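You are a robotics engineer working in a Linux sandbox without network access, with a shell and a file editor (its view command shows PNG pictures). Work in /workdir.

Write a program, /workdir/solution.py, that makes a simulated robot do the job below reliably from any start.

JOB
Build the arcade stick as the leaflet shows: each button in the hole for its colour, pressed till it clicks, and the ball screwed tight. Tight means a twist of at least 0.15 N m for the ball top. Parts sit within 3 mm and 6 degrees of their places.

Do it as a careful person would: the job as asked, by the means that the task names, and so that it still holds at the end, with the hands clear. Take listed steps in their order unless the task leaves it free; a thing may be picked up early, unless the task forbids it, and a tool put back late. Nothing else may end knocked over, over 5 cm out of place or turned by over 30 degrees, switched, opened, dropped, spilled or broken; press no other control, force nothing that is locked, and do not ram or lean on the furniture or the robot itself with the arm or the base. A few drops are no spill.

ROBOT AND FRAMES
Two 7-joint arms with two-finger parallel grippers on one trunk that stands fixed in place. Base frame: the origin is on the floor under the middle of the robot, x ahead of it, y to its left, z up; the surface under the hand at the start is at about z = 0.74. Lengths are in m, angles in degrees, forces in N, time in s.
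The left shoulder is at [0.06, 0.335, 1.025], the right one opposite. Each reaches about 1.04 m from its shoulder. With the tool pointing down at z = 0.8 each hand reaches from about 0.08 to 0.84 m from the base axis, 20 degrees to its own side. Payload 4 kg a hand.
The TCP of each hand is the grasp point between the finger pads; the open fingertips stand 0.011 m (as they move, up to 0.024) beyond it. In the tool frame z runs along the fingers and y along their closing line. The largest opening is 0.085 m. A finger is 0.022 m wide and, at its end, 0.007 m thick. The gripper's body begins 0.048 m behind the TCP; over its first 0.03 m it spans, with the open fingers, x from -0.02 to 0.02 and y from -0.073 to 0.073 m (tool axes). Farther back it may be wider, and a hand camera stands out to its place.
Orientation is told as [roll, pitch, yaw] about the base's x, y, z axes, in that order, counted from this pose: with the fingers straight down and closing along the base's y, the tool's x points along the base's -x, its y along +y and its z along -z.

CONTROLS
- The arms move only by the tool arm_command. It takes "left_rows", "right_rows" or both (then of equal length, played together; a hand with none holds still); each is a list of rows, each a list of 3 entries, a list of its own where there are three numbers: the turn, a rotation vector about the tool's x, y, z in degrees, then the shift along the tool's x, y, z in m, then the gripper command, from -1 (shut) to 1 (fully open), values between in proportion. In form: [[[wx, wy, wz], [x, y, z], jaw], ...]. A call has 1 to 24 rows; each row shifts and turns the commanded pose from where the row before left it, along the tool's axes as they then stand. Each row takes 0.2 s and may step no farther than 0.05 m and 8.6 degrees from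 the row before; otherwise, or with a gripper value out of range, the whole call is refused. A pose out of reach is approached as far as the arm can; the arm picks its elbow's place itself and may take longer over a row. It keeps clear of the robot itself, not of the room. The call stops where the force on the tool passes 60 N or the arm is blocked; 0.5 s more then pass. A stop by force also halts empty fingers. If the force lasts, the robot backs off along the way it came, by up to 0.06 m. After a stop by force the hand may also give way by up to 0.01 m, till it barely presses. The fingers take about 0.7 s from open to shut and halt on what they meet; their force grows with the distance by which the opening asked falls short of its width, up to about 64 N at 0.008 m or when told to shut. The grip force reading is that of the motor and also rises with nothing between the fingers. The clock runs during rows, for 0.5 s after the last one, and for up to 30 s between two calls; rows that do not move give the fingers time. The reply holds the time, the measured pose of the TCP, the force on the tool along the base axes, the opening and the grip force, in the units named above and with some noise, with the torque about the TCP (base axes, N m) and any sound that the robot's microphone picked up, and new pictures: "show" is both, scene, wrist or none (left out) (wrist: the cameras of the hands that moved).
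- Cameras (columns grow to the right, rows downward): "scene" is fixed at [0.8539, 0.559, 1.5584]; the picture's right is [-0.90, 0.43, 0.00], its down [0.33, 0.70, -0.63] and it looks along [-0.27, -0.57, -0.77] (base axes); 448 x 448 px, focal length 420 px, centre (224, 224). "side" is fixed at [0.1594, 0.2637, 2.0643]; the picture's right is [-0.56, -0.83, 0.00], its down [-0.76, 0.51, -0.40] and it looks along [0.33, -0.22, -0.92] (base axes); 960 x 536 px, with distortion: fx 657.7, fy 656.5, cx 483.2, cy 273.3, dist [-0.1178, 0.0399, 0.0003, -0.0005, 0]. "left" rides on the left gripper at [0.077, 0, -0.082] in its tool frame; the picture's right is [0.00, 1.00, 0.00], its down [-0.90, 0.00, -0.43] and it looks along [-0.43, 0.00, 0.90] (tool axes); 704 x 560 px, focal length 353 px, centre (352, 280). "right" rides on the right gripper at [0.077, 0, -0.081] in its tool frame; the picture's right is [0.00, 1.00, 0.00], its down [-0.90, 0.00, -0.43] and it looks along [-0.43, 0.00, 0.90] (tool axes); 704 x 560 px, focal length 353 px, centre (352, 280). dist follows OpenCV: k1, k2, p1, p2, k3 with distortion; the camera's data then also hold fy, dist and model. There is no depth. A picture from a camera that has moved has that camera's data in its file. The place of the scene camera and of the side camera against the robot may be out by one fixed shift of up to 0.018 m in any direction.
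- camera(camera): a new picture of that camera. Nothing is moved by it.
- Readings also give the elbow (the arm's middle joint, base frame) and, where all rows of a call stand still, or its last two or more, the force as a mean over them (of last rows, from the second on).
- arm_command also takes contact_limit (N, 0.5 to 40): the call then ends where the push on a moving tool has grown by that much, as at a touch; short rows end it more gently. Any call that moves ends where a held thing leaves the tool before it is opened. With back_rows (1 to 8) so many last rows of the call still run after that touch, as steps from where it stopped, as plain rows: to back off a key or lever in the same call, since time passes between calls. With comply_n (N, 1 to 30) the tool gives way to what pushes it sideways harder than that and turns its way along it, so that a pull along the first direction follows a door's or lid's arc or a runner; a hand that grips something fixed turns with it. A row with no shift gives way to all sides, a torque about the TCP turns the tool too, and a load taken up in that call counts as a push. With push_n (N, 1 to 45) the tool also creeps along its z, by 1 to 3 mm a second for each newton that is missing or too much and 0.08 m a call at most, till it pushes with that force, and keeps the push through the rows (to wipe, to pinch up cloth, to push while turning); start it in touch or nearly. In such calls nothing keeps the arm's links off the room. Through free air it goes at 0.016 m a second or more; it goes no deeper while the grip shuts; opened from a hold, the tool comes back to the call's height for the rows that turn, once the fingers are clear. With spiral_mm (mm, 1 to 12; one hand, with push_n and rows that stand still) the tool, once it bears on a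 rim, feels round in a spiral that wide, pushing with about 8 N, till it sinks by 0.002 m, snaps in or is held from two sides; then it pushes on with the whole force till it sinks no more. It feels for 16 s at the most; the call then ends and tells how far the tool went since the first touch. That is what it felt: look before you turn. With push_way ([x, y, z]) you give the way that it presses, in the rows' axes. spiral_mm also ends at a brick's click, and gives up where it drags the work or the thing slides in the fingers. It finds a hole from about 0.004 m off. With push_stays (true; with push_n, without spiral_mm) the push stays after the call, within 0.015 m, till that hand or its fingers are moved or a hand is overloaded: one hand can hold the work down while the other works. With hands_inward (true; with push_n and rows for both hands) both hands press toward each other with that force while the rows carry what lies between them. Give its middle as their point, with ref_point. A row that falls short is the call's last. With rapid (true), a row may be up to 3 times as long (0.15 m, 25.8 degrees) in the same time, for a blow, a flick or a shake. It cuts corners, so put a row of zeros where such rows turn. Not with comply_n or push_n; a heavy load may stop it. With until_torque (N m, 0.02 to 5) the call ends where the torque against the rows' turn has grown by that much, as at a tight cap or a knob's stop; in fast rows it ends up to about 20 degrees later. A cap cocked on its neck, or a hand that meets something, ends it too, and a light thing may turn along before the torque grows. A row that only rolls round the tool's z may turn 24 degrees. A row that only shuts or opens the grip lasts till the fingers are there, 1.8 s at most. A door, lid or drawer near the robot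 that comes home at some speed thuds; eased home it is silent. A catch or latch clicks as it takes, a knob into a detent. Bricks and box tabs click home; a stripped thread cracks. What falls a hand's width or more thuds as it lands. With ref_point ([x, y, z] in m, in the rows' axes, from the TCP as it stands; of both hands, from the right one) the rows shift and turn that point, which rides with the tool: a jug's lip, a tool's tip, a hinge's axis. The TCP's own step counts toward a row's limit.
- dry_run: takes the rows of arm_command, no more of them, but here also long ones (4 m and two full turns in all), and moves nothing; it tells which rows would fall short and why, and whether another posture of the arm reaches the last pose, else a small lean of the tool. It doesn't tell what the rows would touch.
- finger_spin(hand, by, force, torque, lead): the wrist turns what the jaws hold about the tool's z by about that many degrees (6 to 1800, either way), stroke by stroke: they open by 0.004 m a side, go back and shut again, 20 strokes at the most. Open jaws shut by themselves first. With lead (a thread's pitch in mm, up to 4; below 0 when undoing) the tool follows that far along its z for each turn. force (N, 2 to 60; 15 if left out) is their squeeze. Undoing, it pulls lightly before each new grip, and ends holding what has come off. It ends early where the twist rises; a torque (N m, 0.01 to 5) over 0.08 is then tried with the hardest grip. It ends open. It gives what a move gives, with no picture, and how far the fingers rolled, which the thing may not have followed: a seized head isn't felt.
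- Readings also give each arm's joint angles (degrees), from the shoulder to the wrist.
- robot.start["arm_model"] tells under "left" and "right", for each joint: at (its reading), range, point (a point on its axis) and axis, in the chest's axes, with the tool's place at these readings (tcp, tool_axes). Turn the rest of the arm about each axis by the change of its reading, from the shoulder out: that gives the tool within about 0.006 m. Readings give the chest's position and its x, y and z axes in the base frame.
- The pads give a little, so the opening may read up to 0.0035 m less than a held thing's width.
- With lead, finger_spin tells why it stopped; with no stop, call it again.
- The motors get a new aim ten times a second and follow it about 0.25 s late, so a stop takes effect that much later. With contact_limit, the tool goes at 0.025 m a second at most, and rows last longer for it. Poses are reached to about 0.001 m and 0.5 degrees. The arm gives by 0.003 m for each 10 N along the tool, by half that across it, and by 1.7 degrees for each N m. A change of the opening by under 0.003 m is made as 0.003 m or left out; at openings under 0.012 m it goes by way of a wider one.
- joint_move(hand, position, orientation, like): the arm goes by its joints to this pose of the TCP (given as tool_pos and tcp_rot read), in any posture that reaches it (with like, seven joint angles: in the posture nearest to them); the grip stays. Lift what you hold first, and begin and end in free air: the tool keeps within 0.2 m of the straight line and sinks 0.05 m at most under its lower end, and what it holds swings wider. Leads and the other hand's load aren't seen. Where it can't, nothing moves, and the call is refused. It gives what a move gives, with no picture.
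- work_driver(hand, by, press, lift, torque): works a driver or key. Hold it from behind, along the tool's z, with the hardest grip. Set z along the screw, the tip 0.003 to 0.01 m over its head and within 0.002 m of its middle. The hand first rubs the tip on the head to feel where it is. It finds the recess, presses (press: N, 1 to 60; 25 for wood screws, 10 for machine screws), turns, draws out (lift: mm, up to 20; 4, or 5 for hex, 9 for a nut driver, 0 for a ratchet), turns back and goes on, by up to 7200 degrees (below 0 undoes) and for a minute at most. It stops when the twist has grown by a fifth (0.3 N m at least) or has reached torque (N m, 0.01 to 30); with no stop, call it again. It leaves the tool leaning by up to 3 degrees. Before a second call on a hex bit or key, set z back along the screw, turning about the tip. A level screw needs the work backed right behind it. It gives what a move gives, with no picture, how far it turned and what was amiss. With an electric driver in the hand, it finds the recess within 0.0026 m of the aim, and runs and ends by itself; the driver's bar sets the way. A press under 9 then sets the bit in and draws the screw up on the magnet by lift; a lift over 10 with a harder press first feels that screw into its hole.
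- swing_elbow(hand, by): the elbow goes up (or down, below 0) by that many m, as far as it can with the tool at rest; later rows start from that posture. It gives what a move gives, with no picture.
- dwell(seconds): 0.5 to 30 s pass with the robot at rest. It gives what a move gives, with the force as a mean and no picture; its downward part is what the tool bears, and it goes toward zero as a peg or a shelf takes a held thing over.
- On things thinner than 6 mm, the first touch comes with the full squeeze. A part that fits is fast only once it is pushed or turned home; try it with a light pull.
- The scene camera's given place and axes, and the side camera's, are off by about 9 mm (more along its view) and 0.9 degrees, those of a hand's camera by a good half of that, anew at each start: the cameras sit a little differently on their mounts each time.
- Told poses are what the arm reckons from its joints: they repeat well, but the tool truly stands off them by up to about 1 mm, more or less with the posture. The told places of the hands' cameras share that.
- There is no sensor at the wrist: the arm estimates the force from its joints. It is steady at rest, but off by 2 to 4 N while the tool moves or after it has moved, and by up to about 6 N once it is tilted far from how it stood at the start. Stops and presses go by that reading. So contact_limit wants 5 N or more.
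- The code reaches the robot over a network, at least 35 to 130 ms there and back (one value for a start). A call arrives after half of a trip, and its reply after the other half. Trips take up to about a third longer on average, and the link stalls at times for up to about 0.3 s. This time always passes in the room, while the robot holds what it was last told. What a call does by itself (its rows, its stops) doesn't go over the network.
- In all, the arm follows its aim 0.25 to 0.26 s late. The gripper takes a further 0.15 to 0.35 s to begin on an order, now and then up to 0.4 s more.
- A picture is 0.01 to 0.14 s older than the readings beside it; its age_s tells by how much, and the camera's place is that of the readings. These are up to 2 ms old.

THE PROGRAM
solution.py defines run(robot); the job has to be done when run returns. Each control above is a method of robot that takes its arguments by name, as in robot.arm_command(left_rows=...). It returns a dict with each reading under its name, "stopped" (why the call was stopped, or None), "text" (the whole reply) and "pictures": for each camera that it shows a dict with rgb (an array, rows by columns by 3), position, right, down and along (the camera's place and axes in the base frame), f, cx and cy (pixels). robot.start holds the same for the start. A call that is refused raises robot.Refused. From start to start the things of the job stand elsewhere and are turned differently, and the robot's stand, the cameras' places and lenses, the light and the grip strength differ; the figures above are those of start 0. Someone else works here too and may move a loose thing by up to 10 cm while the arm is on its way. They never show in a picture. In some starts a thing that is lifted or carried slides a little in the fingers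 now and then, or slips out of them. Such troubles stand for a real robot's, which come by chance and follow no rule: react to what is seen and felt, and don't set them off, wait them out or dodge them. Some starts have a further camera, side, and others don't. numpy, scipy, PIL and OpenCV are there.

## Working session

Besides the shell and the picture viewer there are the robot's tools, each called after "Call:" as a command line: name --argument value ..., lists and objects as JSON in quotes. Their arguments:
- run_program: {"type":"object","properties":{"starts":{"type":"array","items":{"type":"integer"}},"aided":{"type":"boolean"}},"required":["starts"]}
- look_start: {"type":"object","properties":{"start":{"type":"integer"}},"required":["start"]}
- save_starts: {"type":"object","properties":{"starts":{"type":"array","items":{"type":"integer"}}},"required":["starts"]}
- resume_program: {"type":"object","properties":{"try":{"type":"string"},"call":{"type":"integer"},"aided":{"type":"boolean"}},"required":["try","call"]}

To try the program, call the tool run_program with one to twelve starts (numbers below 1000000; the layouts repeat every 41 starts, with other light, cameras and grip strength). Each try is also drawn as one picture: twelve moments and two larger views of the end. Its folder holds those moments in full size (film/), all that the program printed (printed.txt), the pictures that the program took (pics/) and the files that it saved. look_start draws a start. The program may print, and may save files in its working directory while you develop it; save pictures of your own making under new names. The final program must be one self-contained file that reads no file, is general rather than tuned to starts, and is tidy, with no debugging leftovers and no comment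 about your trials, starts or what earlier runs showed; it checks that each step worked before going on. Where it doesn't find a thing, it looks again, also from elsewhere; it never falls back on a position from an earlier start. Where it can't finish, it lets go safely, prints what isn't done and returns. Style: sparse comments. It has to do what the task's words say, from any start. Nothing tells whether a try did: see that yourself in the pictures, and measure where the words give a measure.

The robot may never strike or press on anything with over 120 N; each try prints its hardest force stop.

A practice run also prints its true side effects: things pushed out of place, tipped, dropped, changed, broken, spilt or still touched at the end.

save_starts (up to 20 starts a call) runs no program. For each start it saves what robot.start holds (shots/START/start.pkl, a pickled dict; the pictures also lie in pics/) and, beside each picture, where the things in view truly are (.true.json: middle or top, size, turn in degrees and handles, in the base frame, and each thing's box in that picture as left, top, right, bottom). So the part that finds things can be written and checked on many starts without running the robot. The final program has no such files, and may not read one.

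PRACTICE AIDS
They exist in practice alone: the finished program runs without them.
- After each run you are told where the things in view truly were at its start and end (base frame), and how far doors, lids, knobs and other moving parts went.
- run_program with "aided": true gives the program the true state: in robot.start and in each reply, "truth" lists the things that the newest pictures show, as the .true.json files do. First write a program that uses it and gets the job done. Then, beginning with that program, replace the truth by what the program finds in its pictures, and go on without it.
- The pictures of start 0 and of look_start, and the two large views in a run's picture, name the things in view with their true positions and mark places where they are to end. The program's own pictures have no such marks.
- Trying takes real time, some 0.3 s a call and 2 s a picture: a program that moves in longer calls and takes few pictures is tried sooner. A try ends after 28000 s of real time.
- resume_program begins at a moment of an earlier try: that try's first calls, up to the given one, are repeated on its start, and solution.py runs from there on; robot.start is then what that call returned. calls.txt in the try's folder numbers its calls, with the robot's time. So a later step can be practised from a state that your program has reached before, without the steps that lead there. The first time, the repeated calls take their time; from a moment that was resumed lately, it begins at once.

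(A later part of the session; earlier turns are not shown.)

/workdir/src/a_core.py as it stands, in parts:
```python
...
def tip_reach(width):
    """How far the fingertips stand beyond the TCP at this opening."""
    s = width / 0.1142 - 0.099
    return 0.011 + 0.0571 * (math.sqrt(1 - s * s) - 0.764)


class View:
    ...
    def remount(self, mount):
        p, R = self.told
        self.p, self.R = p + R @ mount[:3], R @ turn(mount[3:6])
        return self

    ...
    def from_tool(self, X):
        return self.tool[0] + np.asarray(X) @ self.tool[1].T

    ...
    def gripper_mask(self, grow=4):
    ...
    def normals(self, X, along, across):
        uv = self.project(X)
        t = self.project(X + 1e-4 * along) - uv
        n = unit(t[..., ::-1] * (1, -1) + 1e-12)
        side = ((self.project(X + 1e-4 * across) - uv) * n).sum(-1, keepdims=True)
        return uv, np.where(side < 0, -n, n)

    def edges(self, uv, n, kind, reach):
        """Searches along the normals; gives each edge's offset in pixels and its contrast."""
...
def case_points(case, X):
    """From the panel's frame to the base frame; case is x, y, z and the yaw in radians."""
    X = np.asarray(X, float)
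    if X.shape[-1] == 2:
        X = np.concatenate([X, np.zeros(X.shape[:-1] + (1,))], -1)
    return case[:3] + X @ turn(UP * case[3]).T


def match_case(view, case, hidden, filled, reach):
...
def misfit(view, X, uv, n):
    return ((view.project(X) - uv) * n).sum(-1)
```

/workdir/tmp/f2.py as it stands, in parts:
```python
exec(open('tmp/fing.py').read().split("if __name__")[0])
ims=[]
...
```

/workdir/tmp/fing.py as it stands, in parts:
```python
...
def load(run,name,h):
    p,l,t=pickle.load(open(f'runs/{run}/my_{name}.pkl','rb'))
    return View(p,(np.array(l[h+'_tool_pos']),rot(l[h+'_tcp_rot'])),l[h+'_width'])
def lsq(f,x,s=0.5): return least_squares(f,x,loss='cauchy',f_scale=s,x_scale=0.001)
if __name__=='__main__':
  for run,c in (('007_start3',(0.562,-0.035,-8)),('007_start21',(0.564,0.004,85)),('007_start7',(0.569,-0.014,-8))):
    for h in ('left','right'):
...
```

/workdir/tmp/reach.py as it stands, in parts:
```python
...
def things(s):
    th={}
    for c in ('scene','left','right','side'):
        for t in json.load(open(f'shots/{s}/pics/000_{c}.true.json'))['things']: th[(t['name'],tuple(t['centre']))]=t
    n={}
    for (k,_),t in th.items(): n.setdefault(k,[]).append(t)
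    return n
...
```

View /workdir/tmp/a.png

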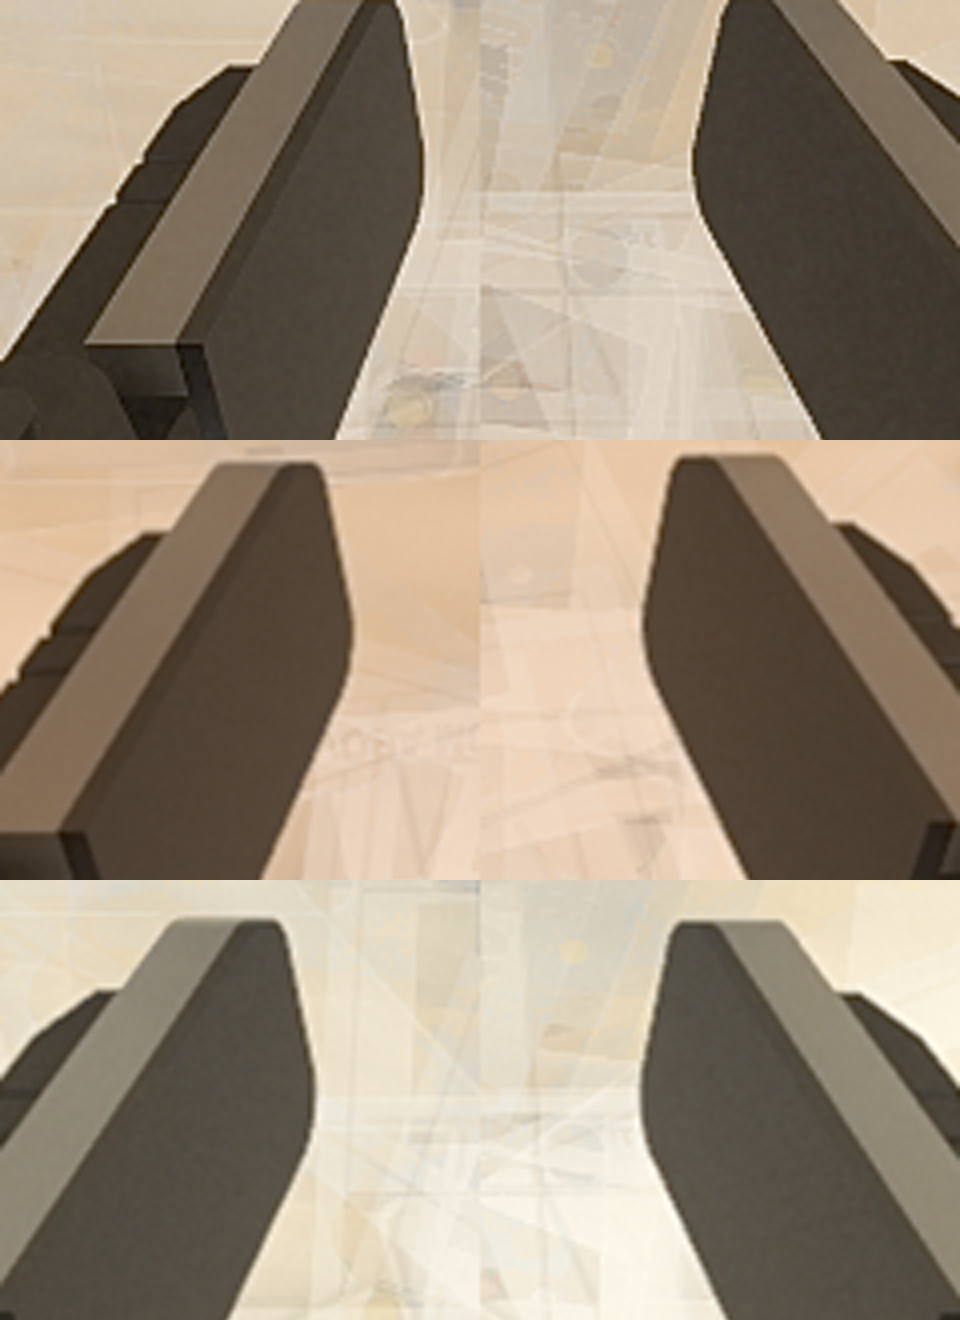

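```bash
cd /workdir; cat > tmp/f3.py <<'E'
exec(open('tmp/fing.py').read().split("if __name__")[0])
import copy
def marks(w,g):
    y,z=w/2+g[0],tip_reach(w)+g[1]; a=0.011+g[2]; t=0.0075+g[3]; a2=0.011+g[4]; z2=z+g[5]; L=0.0375+g[6]
    rows=[((a,y+s,z),(0,1,0),(0,0,1)) for s in np.linspace(0.0025,0.0065,8)]
    rows+=[((s,y,z2),(1,0,0),(0,-1,0)) for s in np.linspace(-0.005,0.005,10)]
    rows+=[((-a2,y,z-s),(0,0,1),(0,-1,0)) for s in np.linspace(0.008,0.03,10)]
    rows+=[((a,y+t,z-s),(0,0,1),(0,1,0)) for s in np.linspace(0.001,0.004,4)]
    rows+=[((a,y+s,z-L),(0,1,0),(0,0,1)) for s in np.linspace(0.0025,0.0065,4)]
    m=np.array(rows,float)
    return np.concatenate([m,m*(1,-1,1)]).transpose(1,0,2)
D=[]
for run,c in (('007_start3',(0.562,-0.035,-8)),('007_start21',(0.564,0.004,85)),('007_start7',(0.569,-0.014,-8))):
    for h in ('left','right'):
        vs=[load(run,f'{h}_{k}',h) for k in range(8)]
        x=np.r_[c[0],c[1],0.795,np.radians(c[2]),np.zeros(6)]
        for reach in (14,10,6,3,2,2):
            ms=[match_case(v.remount(x[4:]),x[:4],v.gripper_mask(),(),reach) for v in vs]
            r=lsq(lambda x:np.concatenate([misfit(v.remount(x[4:]),case_points(x[:4],m[0]),m[1],m[2]) for v,m in zip(vs,ms)]),x,reach/4); x=r.x
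        st=np.stack([v.rgb for v in vs]); idx=np.argsort(st.mean(3),0)
        v=copy.copy(vs[0]); v.rgb=np.take_along_axis(st,idx[4:,...,None],0).mean(0); v.remount(x[4:])
        print(run,h,'case',(x[:3]-[c[0],c[1],0.795])*1000,'cam in tool',(v.p-v.tool[0])@v.tool[1]*1000)
        D.append(v)
x=np.zeros(7+18)
def pts(i,x): v=D[i]; return v.from_tool(marks(v.width,x[:7])[0]+x[7+3*i:10+3*i])
for reach in (12,8,5,3,2,2):
    E=[]
    for i,v in enumerate(D):
        _,al,ac=marks(v.width,x[:7]); uv,n=v.normals(pts(i,x),al@v.tool[1].T,ac@v.tool[1].T); o,k=v.edges(uv,n,np.zeros(len(uv),int),reach); E.append((uv+o[:,None]*n,n))
    r=lsq(lambda x:np.concatenate([misfit(v,pts(i,x),*E[i]) for i,v in enumerate(D)]+[x[7:]*300,x[:7]*[30,30,300,30,100,100,100]]),x,reach/3); x=r.x
print('geom',x[:7]*1000); print(x[7:].reshape(6,3)*1000)
for i in range(6):
    f=r.fun[i*72:i*72+72]; print([np.round(np.median(f[o+a:o+b]),1).item() for o in (0,36) for a,b in ((0,8),(8,18),(18,28),(28,32),(32,36))])
E
python tmp/f3.py
```

```text
007_start3 left case [-2.21  0.14  0.78] cam in tool [ 73.84  -7.02 -84.99]
007_start3 right case [0.29 0.48 0.04] cam in tool [ 74.37   0.43 -86.01]
007_start21 left case [-0.93 -1.99 -0.09] cam in tool [ 73.34   1.16 -87.86]
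007_start21 right case [-0.01 -0.13  0.16] cam in tool [ 73.14  -1.29 -80.95]
007_start7 left case [ 1.9   0.03 -0.04] cam in tool [ 71.08   1.05 -76.88]
007_start7 right case [ 0.52 -1.36  0.24] cam in tool [ 71.39   1.81 -76.08]
geom [ 0.6  -3.08 -0.19 -1.34  0.71  4.18 -3.41]
[[ 1.05 -0.39 -0.6 ]
 [-0.7   0.83  0.01]
 [ 0.39 -1.19 -0.22]
 [-0.07 -0.13 -0.05]
 [-1.17  0.65  0.65]
 [ 0.11 -1.15  0.19]]
[-0.5, -0.4, 0.3, -0.1, -1.1, 0.5, 0.3, -0.4, -0.3, 0.7]
[-0.3, -0.0, 0.2, 0.2, -0.4, 0.2, 0.1, 0.0, 0.3, 0.2]
[0.1, 0.0, 0.1, 0.1, -0.1, -0.0, -0.0, 0.2, 0.2, -0.3]
[-0.0, 0.1, -0.1, 0.1, 0.2, -0.2, -0.1, 0.0, -0.1, -0.2]
[0.3, 0.3, -0.3, 0.0, 0.2, -1.3, -0.4, 0.2, -0.2, -1.5]
[-0.1, 0.1, -0.3, -0.1, 0.5, -0.4, -0.1, 0.0, -0.0, -0.2]
```

```bash
cd /workdir; df -h . | tail -1; ls runs/006_start0/pics | head -8 | tr '\n' ' '; du -sh runs/006_start0/pics; head -c 700 runs/006_start0/calls.txt; cat runs/006_start0/pics/$(ls runs/006_start0/pics | grep json | sed -n 6p); python - <<'E'
import pickle,glob,numpy as np
for run in ('007_start3','007_start21'):
  for h in ('left','right'):
    for k in range(8):
        p,l,t=pickle.load(open(f'runs/{run}/my_{h}_{k}.pkl','rb'))
        q=l[h+'_tool_pos']; az=np.degrees(np.arctan2(q[1]-(0.335 if h=='left' else -0.335),q[0]-0.06))
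        key=[k for k in l if 'allow' in k and h in k]
        if run=='007_start3' or k<3: print(h,q,l[h+'_tcp_rot'],'az %.0f'%az,[l[x] for x in key],l[h+'_joint angles'],l[h+'_elbow'])
print(list(l.keys())); print({k:v for k,v in p.items() if k!='rgb'})
s=pickle.load(open('shots/3/start.pkl','rb'))
for h in ('left','right'): print(str(s['arm_model'][h])[:1100])
E
```

```text
/dev/vda        252G  2.1G   80G   3% /
000_left.json 000_left.png 000_right.json 000_right.png 000_scene.json 000_scene.png 000_side.json 000_side.png 24M	runs/006_start0/pics
1 2.1 s arm_command
2 4.2 s arm_command
3 4.3 s camera
4 5.2 s arm_command
5 6.4 s arm_command
6 7.7 s arm_command
7 8.8 s arm_command
8 10.6 s arm_command
9 11.6 s arm_command
10 12.6 s arm_command
11 14.9 s arm_command
12 15.0 s camera
13 16.4 s arm_command
14 17.2 s arm_command
15 17.3 s camera
16 19.2 s arm_command
17 20.1 s arm_command
18 22.0 s arm_command
19 24.0 s arm_command
20 26.4 s arm_command
21 29.1 s arm_command
22 32.3 s arm_command
23 35.5 s arm_command
24 37.0 s arm_command
25 37.0 s camera
26 37.1 s camera
27 39.6 s arm_command
28 39.7 s camera
29 41.4 s arm_command
30 42.7 s arm_command
31 43.9 s arm_command
32 45.0 s arm_command
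33 46.5 s arm_command
34 47.3 s arm_comman{"position": [0.5487, 0.0572, 0.9075], "right": [-0.0002, 1.0, 0.0012], "down": [0.9005, -0.0003, 0.4348], "along": [0.4348, 0.0012, -0.9005], "f": 353.0, "cx": 352.0, "cy": 280.0, "age_s": 0.12}left [0.5685, 0.0451, 0.9794] [0.2, 0.1, 0.1] az -30 [] [26.8, 40.9, -5.1, 59.3, 3.5, 80.1, 148.7] [0.3079, 0.211, 1.343]
left [0.5685, -0.0747, 0.9792] [0.2, 0.1, 0.0] az -39 [] [37.0, 53.3, -5.4, 34.6, 4.4, 92.3, 139.9] [0.3329, 0.131, 1.2771]
left [0.5917, -0.0347, 0.889] [0.2, 0.1, 0.0] az -35 [] [32.9, 54.1, -4.1, 49.6, 3.6, 76.6, 143.8] [0.3488, 0.15, 1.2719]
left [0.5789, -0.0448, 0.929] [0.1, 0.0, -30.1] az -36 [] [31.8, 52.1, -11.1, 47.0, 8.9, 81.5, 170.1] [0.3441, 0.16, 1.284]
left [0.5763, -0.0205, 0.9294] [0.2, -0.3, 45.0] az -35 [] [36.3, 48.7, 5.2, 52.9, -3.6, 78.6, 102.9] [0.3182, 0.1471, 1.3021]
left [0.5622, -0.0155, 0.9291] [0.0, 0.1, 90.0] az -35 [] [40.3, 46.4, 13.6, 58.2, -10.2, 76.3, 61.6] [0.2971, 0.1359, 1.314]
left [0.5168, -0.0352, 0.9293] [0.0, -24.9, -0.1] az -39 [] [51.3, 32.3, 5.0, 90.5, 23.3, 42.3, 117.4] [0.205, 0.1578, 1.38]
left [0.5556, 0.0154, 0.9293] [-19.9, -9.9, 0.0] az -33 [] [12.0, 34.2, -20.9, 88.8, -2.2, 40.9, 155.6] [0.291, 0.287, 1.374]
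right [0.5687, -0.115, 0.9804] [0.0, 0.0, 0.0] az 23 [] [-5.5, 52.1, -69.5, 66.4, 47.7, 89.5, 126.3] [0.3861, -0.371, 1.2878]
right [0.5694, 0.0043, 0.9805] [0.0, 0.0, 0.0] az 34 [] [12.9, 57.0, -65.4, 49.8, 50.0, 94.8, 122.9] [0.4032, -0.261, 1.259]
right [0.5918, -0.0355, 0.8907] [0.0, 0.0, 0.0] az 29 [] [5.9, 61.5, -63.0, 60.5, 52.0, 83.5, 122.7] [0.4259, -0.3009, 1.2309]
right [0.5785, -0.025, 0.9299] [-0.1, -0.1, 30.0] az 31 [] [6.5, 60.5, -69.2, 58.8, 54.7, 89.4, 150.4] [0.422, -0.2979, 1.2371]
right [0.5755, -0.0487, 0.9295] [-0.1, -0.1, -45.0] az 29 [] [5.4, 54.6, -57.9, 62.8, 44.2, 83.1, 80.2] [0.3991, -0.3061, 1.2729]
right [0.5619, -0.0545, 0.9296] [0.1, -0.1, -90.1] az 29 [] [6.5, 49.8, -49.7, 67.1, 36.7, 78.2, 37.6] [0.3769, -0.3012, 1.2999]
right [0.5168, -0.0346, 0.9295] [0.1, -25.0, -0.1] az 33 [] [5.4, 40.9, -59.9, 99.1, 67.3, 61.1, 88.9] [0.3311, -0.3129, 1.346]
right [0.5556, -0.0857, 0.9294] [19.7, -9.9, 0.2] az 27 [] [-22.0, 53.8, -76.9, 92.9, 52.7, 55.8, 119.7] [0.3679, -0.465, 1.2782]
left [0.5704, 0.084, 0.9797] [0.0, 0.0, 0.1] az -26 [] [15.8, 39.8, -20.2, 63.6, 13.0, 78.7, 145.8] [0.319, 0.2633, 1.3499]
left [0.5703, -0.036, 0.9801] [0.0, 0.0, 0.0] az -36 [] [29.0, 49.7, -19.5, 44.0, 14.7, 88.1, 137.6] [0.3422, 0.1798, 1.2989]
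left [0.5937, 0.0041, 0.8902] [0.0, 0.0, 0.0] az -32 [] [23.3, 52.2, -19.5, 56.1, 15.9, 74.0, 139.8] [0.3658, 0.204, 1.284]
right [0.5706, -0.0764, 0.9798] [0.0, -0.1, 0.1] az 27 [] [3.6, 48.2, -54.1, 62.1, 37.4, 85.7, 130.6] [0.3701, -0.3189, 1.3091]
right [0.5703, 0.0428, 0.9806] [0.0, -0.1, 0.1] az 37 [] [21.8, 55.7, -49.7, 41.8, 39.2, 93.6, 127.7] [0.3831, -0.209, 1.2658]
right [0.5946, 0.004, 0.8903] [0.0, -0.1, 0.1] az 32 [] [14.3, 59.6, -50.2, 53.9, 42.2, 81.5, 126.9] [0.411, -0.248, 1.242]
['stopped', 'text', 'clock', 'left_tool_pos', 'left_tcp_rot', 'left_wrist_force', 'left_mean force', 'left_wrist_torque', 'left_width', 'left_gripper_force', 'left_joint angles', 'left_elbow', 'right_tool_pos', 'right_tcp_rot', 'right_wrist_force', 'right_mean force', 'right_wrist_torque', 'right_width', 'right_gripper_force', 'right_joint angles', 'right_elbow', 'chest position', 'chest axes', 'truth']
{'position': array([ 0.4686, -0.0739,  0.9922]), 'right': array([-0.0578,  0.9403,  0.3355]), 'down': array([ 0.8201, -0.1469,  0.553 ]), 'along': array([ 0.5693,  0.307 , -0.7626]), 'f': 353.0, 'cx': 352.0, 'cy': 280.0, 'age_s': 0.104}
{'at': [37.89, 15.66, -5.28, 85.06, 1.49, 79.51, 136.7], 'range': [[-175.0, 175.0], [-126.0, 126.0], [-175.0, 175.0], [2.0, 145.0], [-175.0, 175.0], [-117.0, 117.0], [-175.0, 175.0]], 'point': [[0.06, 0.33, -0.1284], [0.0633, 0.3342, 0.0], [0.112, 0.3044, 0.2026], [0.1525, 0.2648, 0.4053], [0.2974, 0.1198, 0.3669], [0.3731, 0.0484, 0.3473], [0.3727, 0.0487, 0.1799]], 'axis': [[0.0, 0.0, -1.0], [0.6142, 0.7892, 0.0], [0.2131, -0.1658, 0.9629], [0.6815, 0.7314, -0.0248], [0.7159, -0.6733, -0.1849], [0.6852, 0.7284, 0.0008], [-0.0016, 0.0026, -1.0]], 'slides': [False, False, False, False, False, False, False], 'tcp': [0.3725, 0.0491, 0.0378], 'tool_axes':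 [[-1.0, -0.001, 0.0016], [-0.001, 1.0, 0.0026], [-0.0016, 0.0026, -1.0]]}
{'at': [-47.87, 38.3, -89.31, 92.75, 38.32, 87.36, 136.68], 'range': [[-175.0, 175.0], [-126.0, 126.0], [-175.0, 175.0], [2.0, 145.0], [-175.0, 175.0], [-117.0, 117.0], [-175.0, 175.0]], 'point': [[0.06, -0.33, -0.1284], [0.056, -0.3336, 0.0], [0.1388, -0.4346, 0.1651], [0.2229, -0.5275, 0.3342], [0.3712, -0.381, 0.3287], [0.4481, -0.3083, 0.3239], [0.448, -0.308, 0.1565]], 'axis': [[0.0, 0.0, 1.0], [0.7416, 0.6708, 0.0], [-0.4157, 0.4596, -0.7848], [-0.5175, 0.59, 0.6197], [-0.7271, -0.6851, 0.0451], [-0.6858, 0.7278, 0.0004], [-0.0004, -0.0009, 1.0]], 'slides': [False, False, False, False, False, False, False], 'tcp': [0.4481, -0.3079, 0.0144], 'tool_axes': [[-1.0, 0.0005, -0.0004], [0.0005, 1.0, 0.0009], [0.0004, 0.0009, -1.0]]}
```

```bash
cd /workdir; cat > tmp/hue.py <<'E'
import pickle,json,numpy as np,cv2,sys
sys.path.insert(0,'tmp'); from reach import things
np.set_printoptions(precision=3,suppress=True,linewidth=170)
H={};P=[];bins=[];leaf=[]
for s in range(40):
    st=pickle.load(open(f'shots/{s}/start.pkl','rb')) ; P.append(st['left_tool_pos']+st['right_tool_pos']+st['right_elbow']+st['left_tcp_rot']+st['right_tcp_rot'])
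    for c in ('left','right'):
        im=st['pictures'][c]['rgb']
        for t in json.load(open(f'shots/{s}/pics/000_{c}.true.json'))['things']:
            if t['name'] in('arcade button','small arcade button','ball top'):
                l,tp,r,b=t['box']
                if r-l<18 or b-tp<18 or b>345: continue
                m=np.median(im[(tp+b)//2-3:(tp+b)//2+4,(l+r)//2-3:(l+r)//2+4].reshape(-1,3),0)
                H.setdefault(t['name'],[]).append(cv2.cvtColor(np.float32([[m/255]]),cv2.COLOR_RGB2HSV)[0,0])
P=np.array(P);print(P.min(0),P.max(0),sep='\n')
for k,v in H.items():
    v=np.array(v); v[:,0]=(v[:,0]+40)%360-40; print(k,len(v))
    for lo,hi in ((-40,12),(12,33),(33,80),(80,180),(180,320)):
        for sat in (0,1):
            q=v[(v[:,0]>=lo)&(v[:,0]<hi)&((v[:,1]>0.45)==sat)]
            if len(q): print('  ',len(q),q.min(0),q.max(0))
names={}
for s in range(40):
    for k,v in things(s).items(): names.setdefault(k,[]).append(v[0]['centre']+v[0]['size']+[v[0]['yaw']]+v[0]['foot_top_z'])
for k,v in names.items(): print(k,len(v),np.min(v,0),np.max(v,0))
E
python tmp/hue.py
```

```text
Traceback (most recent call last):
  File "/workdir/tmp/hue.py", line 11, in <module>
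    l,tp,r,b=t['box']
             ~^^^^^^^
KeyError: 'box'
```

```bash
cd /workdir; python - <<'E'
import cv2,glob,numpy as np
f=sorted(glob.glob('runs/006_start0/film/*')); print(f)
im=cv2.imread(f[-1]); print(im.shape)
E
```

```text
['runs/006_start0/film/00_0s.png', 'runs/006_start0/film/01_16s.png', 'runs/006_start0/film/02_29s.png', 'runs/006_start0/film/03_47s.png', 'runs/006_start0/film/04_64s.png', 'runs/006_start0/film/05_83s.png', 'runs/006_start0/film/06_98s.png', 'runs/006_start0/film/07_116s.png', 'runs/006_start0/film/08_137s.png', 'runs/006_start0/film/09_162s.png', 'runs/006_start0/film/10_232s.png', 'runs/006_start0/film/11_323s.png']
(400, 640, 3)
```

```bash
cd /workdir; sed -i "s/'ball top'):/'ball top') and 'box' in t:/" tmp/hue.py; python tmp/hue.py; python - <<'E'
import cv2,glob,numpy as np
f=sorted(glob.glob('runs/006_start0/film/*'))
cv2.imwrite('tmp/a.png',np.vstack([np.hstack([cv2.imread(f[i]) for i in (2,5)]),np.hstack([cv2.imread(f[i]) for i in (8,10)])]))
E
```

```text
[ 0.325  0.049  0.998  0.403 -0.347  1.002  0.157 -0.527  1.354 -0.1   -0.1   -0.1   -0.1   -0.3   -0.2  ]
[ 0.537  0.553  1.107  0.523 -0.143  1.105  0.273 -0.328  1.429  0.1    0.1    0.2    0.2    0.2    0.2  ]
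arcade button 213
   65 [-2.169  0.589  0.333] [7.438 0.884 0.996]
   65 [37.778  0.69   0.478] [66.142  0.933  1.   ]
   47 [117.722   0.461   0.263] [148.667   0.714   0.706]
   1 [221.667   0.444   0.318] [221.667   0.444   0.318]
   35 [215.4     0.506   0.243] [223.636   0.816   0.827]
small arcade button 53
   17 [23.226  0.047  0.522] [32.727  0.247  0.827]
   22 [19.2    0.61   0.161] [27.429  0.861  0.886]
   14 [34.286  0.052  0.561] [73.333  0.221  0.925]
ball top 15
   15 [2.812 0.742 0.506] [5.128 0.837 0.776]Traceback (most recent call last):
  File "/workdir/tmp/hue.py", line 24, in <module>
    for k,v in things(s).items(): names.setdefault(k,[]).append(v[0]['centre']+v[0]['size']+[v[0]['yaw']]+v[0]['foot_top_z'])
                                                                               ~~~~^^^^^^^^
KeyError: 'size'
```

View /workdir/tmp/a.png

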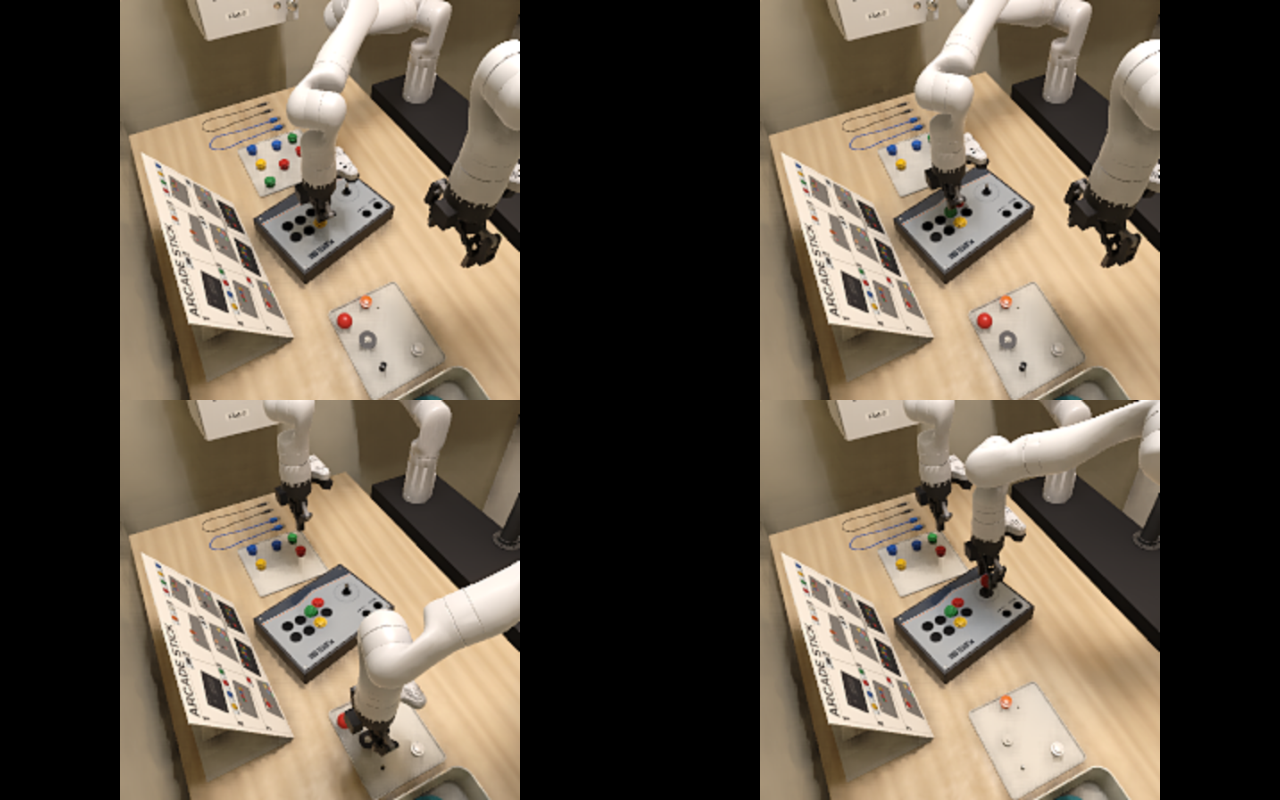

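```bash
cd /workdir; cat > tmp/obs.py <<'E'
import numpy as np,sys
sys.path.insert(0,'tmp'); from reach import things
np.set_printoptions(precision=3,suppress=True,linewidth=170)
names={}
for s in range(40):
    for k,v in things(s).items():
        if 'size' in v[0]: names.setdefault(k,[]).append(v[0]['centre']+v[0]['size']+[v[0]['yaw']]+v[0]['foot_top_z'])
        elif s==0: print(k,v[0])
for k,v in names.items(): print(k,len(v),np.min(v,0),np.max(v,0))
E
python tmp/obs.py
```

```text
bottom letter boxes door {'name': 'bottom letter boxes door', 'centre': [0.547, -0.556, 1.07], 'handles': [[0.43, -0.526, 1.058]], 'moves': 'turns', 'axis': [0.0, 0.0, -1.0], 'pivot': [0.698, -0.55, 1.07], 'now': 0.0, 'shut_open': [0.0, 105.0], 'box': [666, 29, 772, 180]}
arcade stick 40 [   0.546   -0.035    0.785    0.3      0.21     0.091 -178.       0.74     0.831] [  0.763   0.122   0.785   0.3     0.21    0.091 178.      0.74    0.831]
shaft sleeve 40 [ 0.627  0.31   0.757  0.013  0.013  0.027 83.     0.744  0.771] [ 0.754  0.459  0.757  0.013  0.013  0.027 97.     0.744  0.771]
dust washer 40 [ 0.631  0.25   0.757  0.038  0.036  0.002 83.     0.756  0.758] [ 0.753  0.399  0.757  0.038  0.036  0.002 97.     0.756  0.758]
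arcade button 40 [   0.603   -0.427    0.758    0.033    0.033    0.027 -171.       0.744    0.771] [  0.776  -0.214   0.758   0.033   0.033   0.027 180.      0.744   0.771]
small arcade button 40 [ 0.547  0.303  0.758  0.027  0.027  0.027 83.     0.744  0.771] [ 0.674  0.464  0.758  0.027  0.027  0.027 97.     0.744  0.771]
ball top 40 [   0.563    0.184    0.76     0.035    0.035    0.033 -180.       0.743    0.777] [  0.741   0.407   0.761   0.035   0.035   0.033 179.      0.744   0.78 ]
lever parts tray 12 [  0.59    0.296   0.75    0.2     0.18    0.021 -92.      0.74    0.761] [  0.713   0.405   0.75    0.2     0.18    0.021 -86.      0.74    0.761]
button tray 18 [  0.613  -0.34    0.744   0.22    0.22    0.009 -91.      0.74    0.749] [  0.715  -0.19    0.744   0.22    0.22    0.009 -90.      0.74    0.749]
network plug 16 [ 0.566 -0.438  0.746  0.015  0.013  0.048 90.     0.74   0.753] [ 0.666 -0.338  0.746  0.015  0.013  0.048 90.     0.74   0.753]
```

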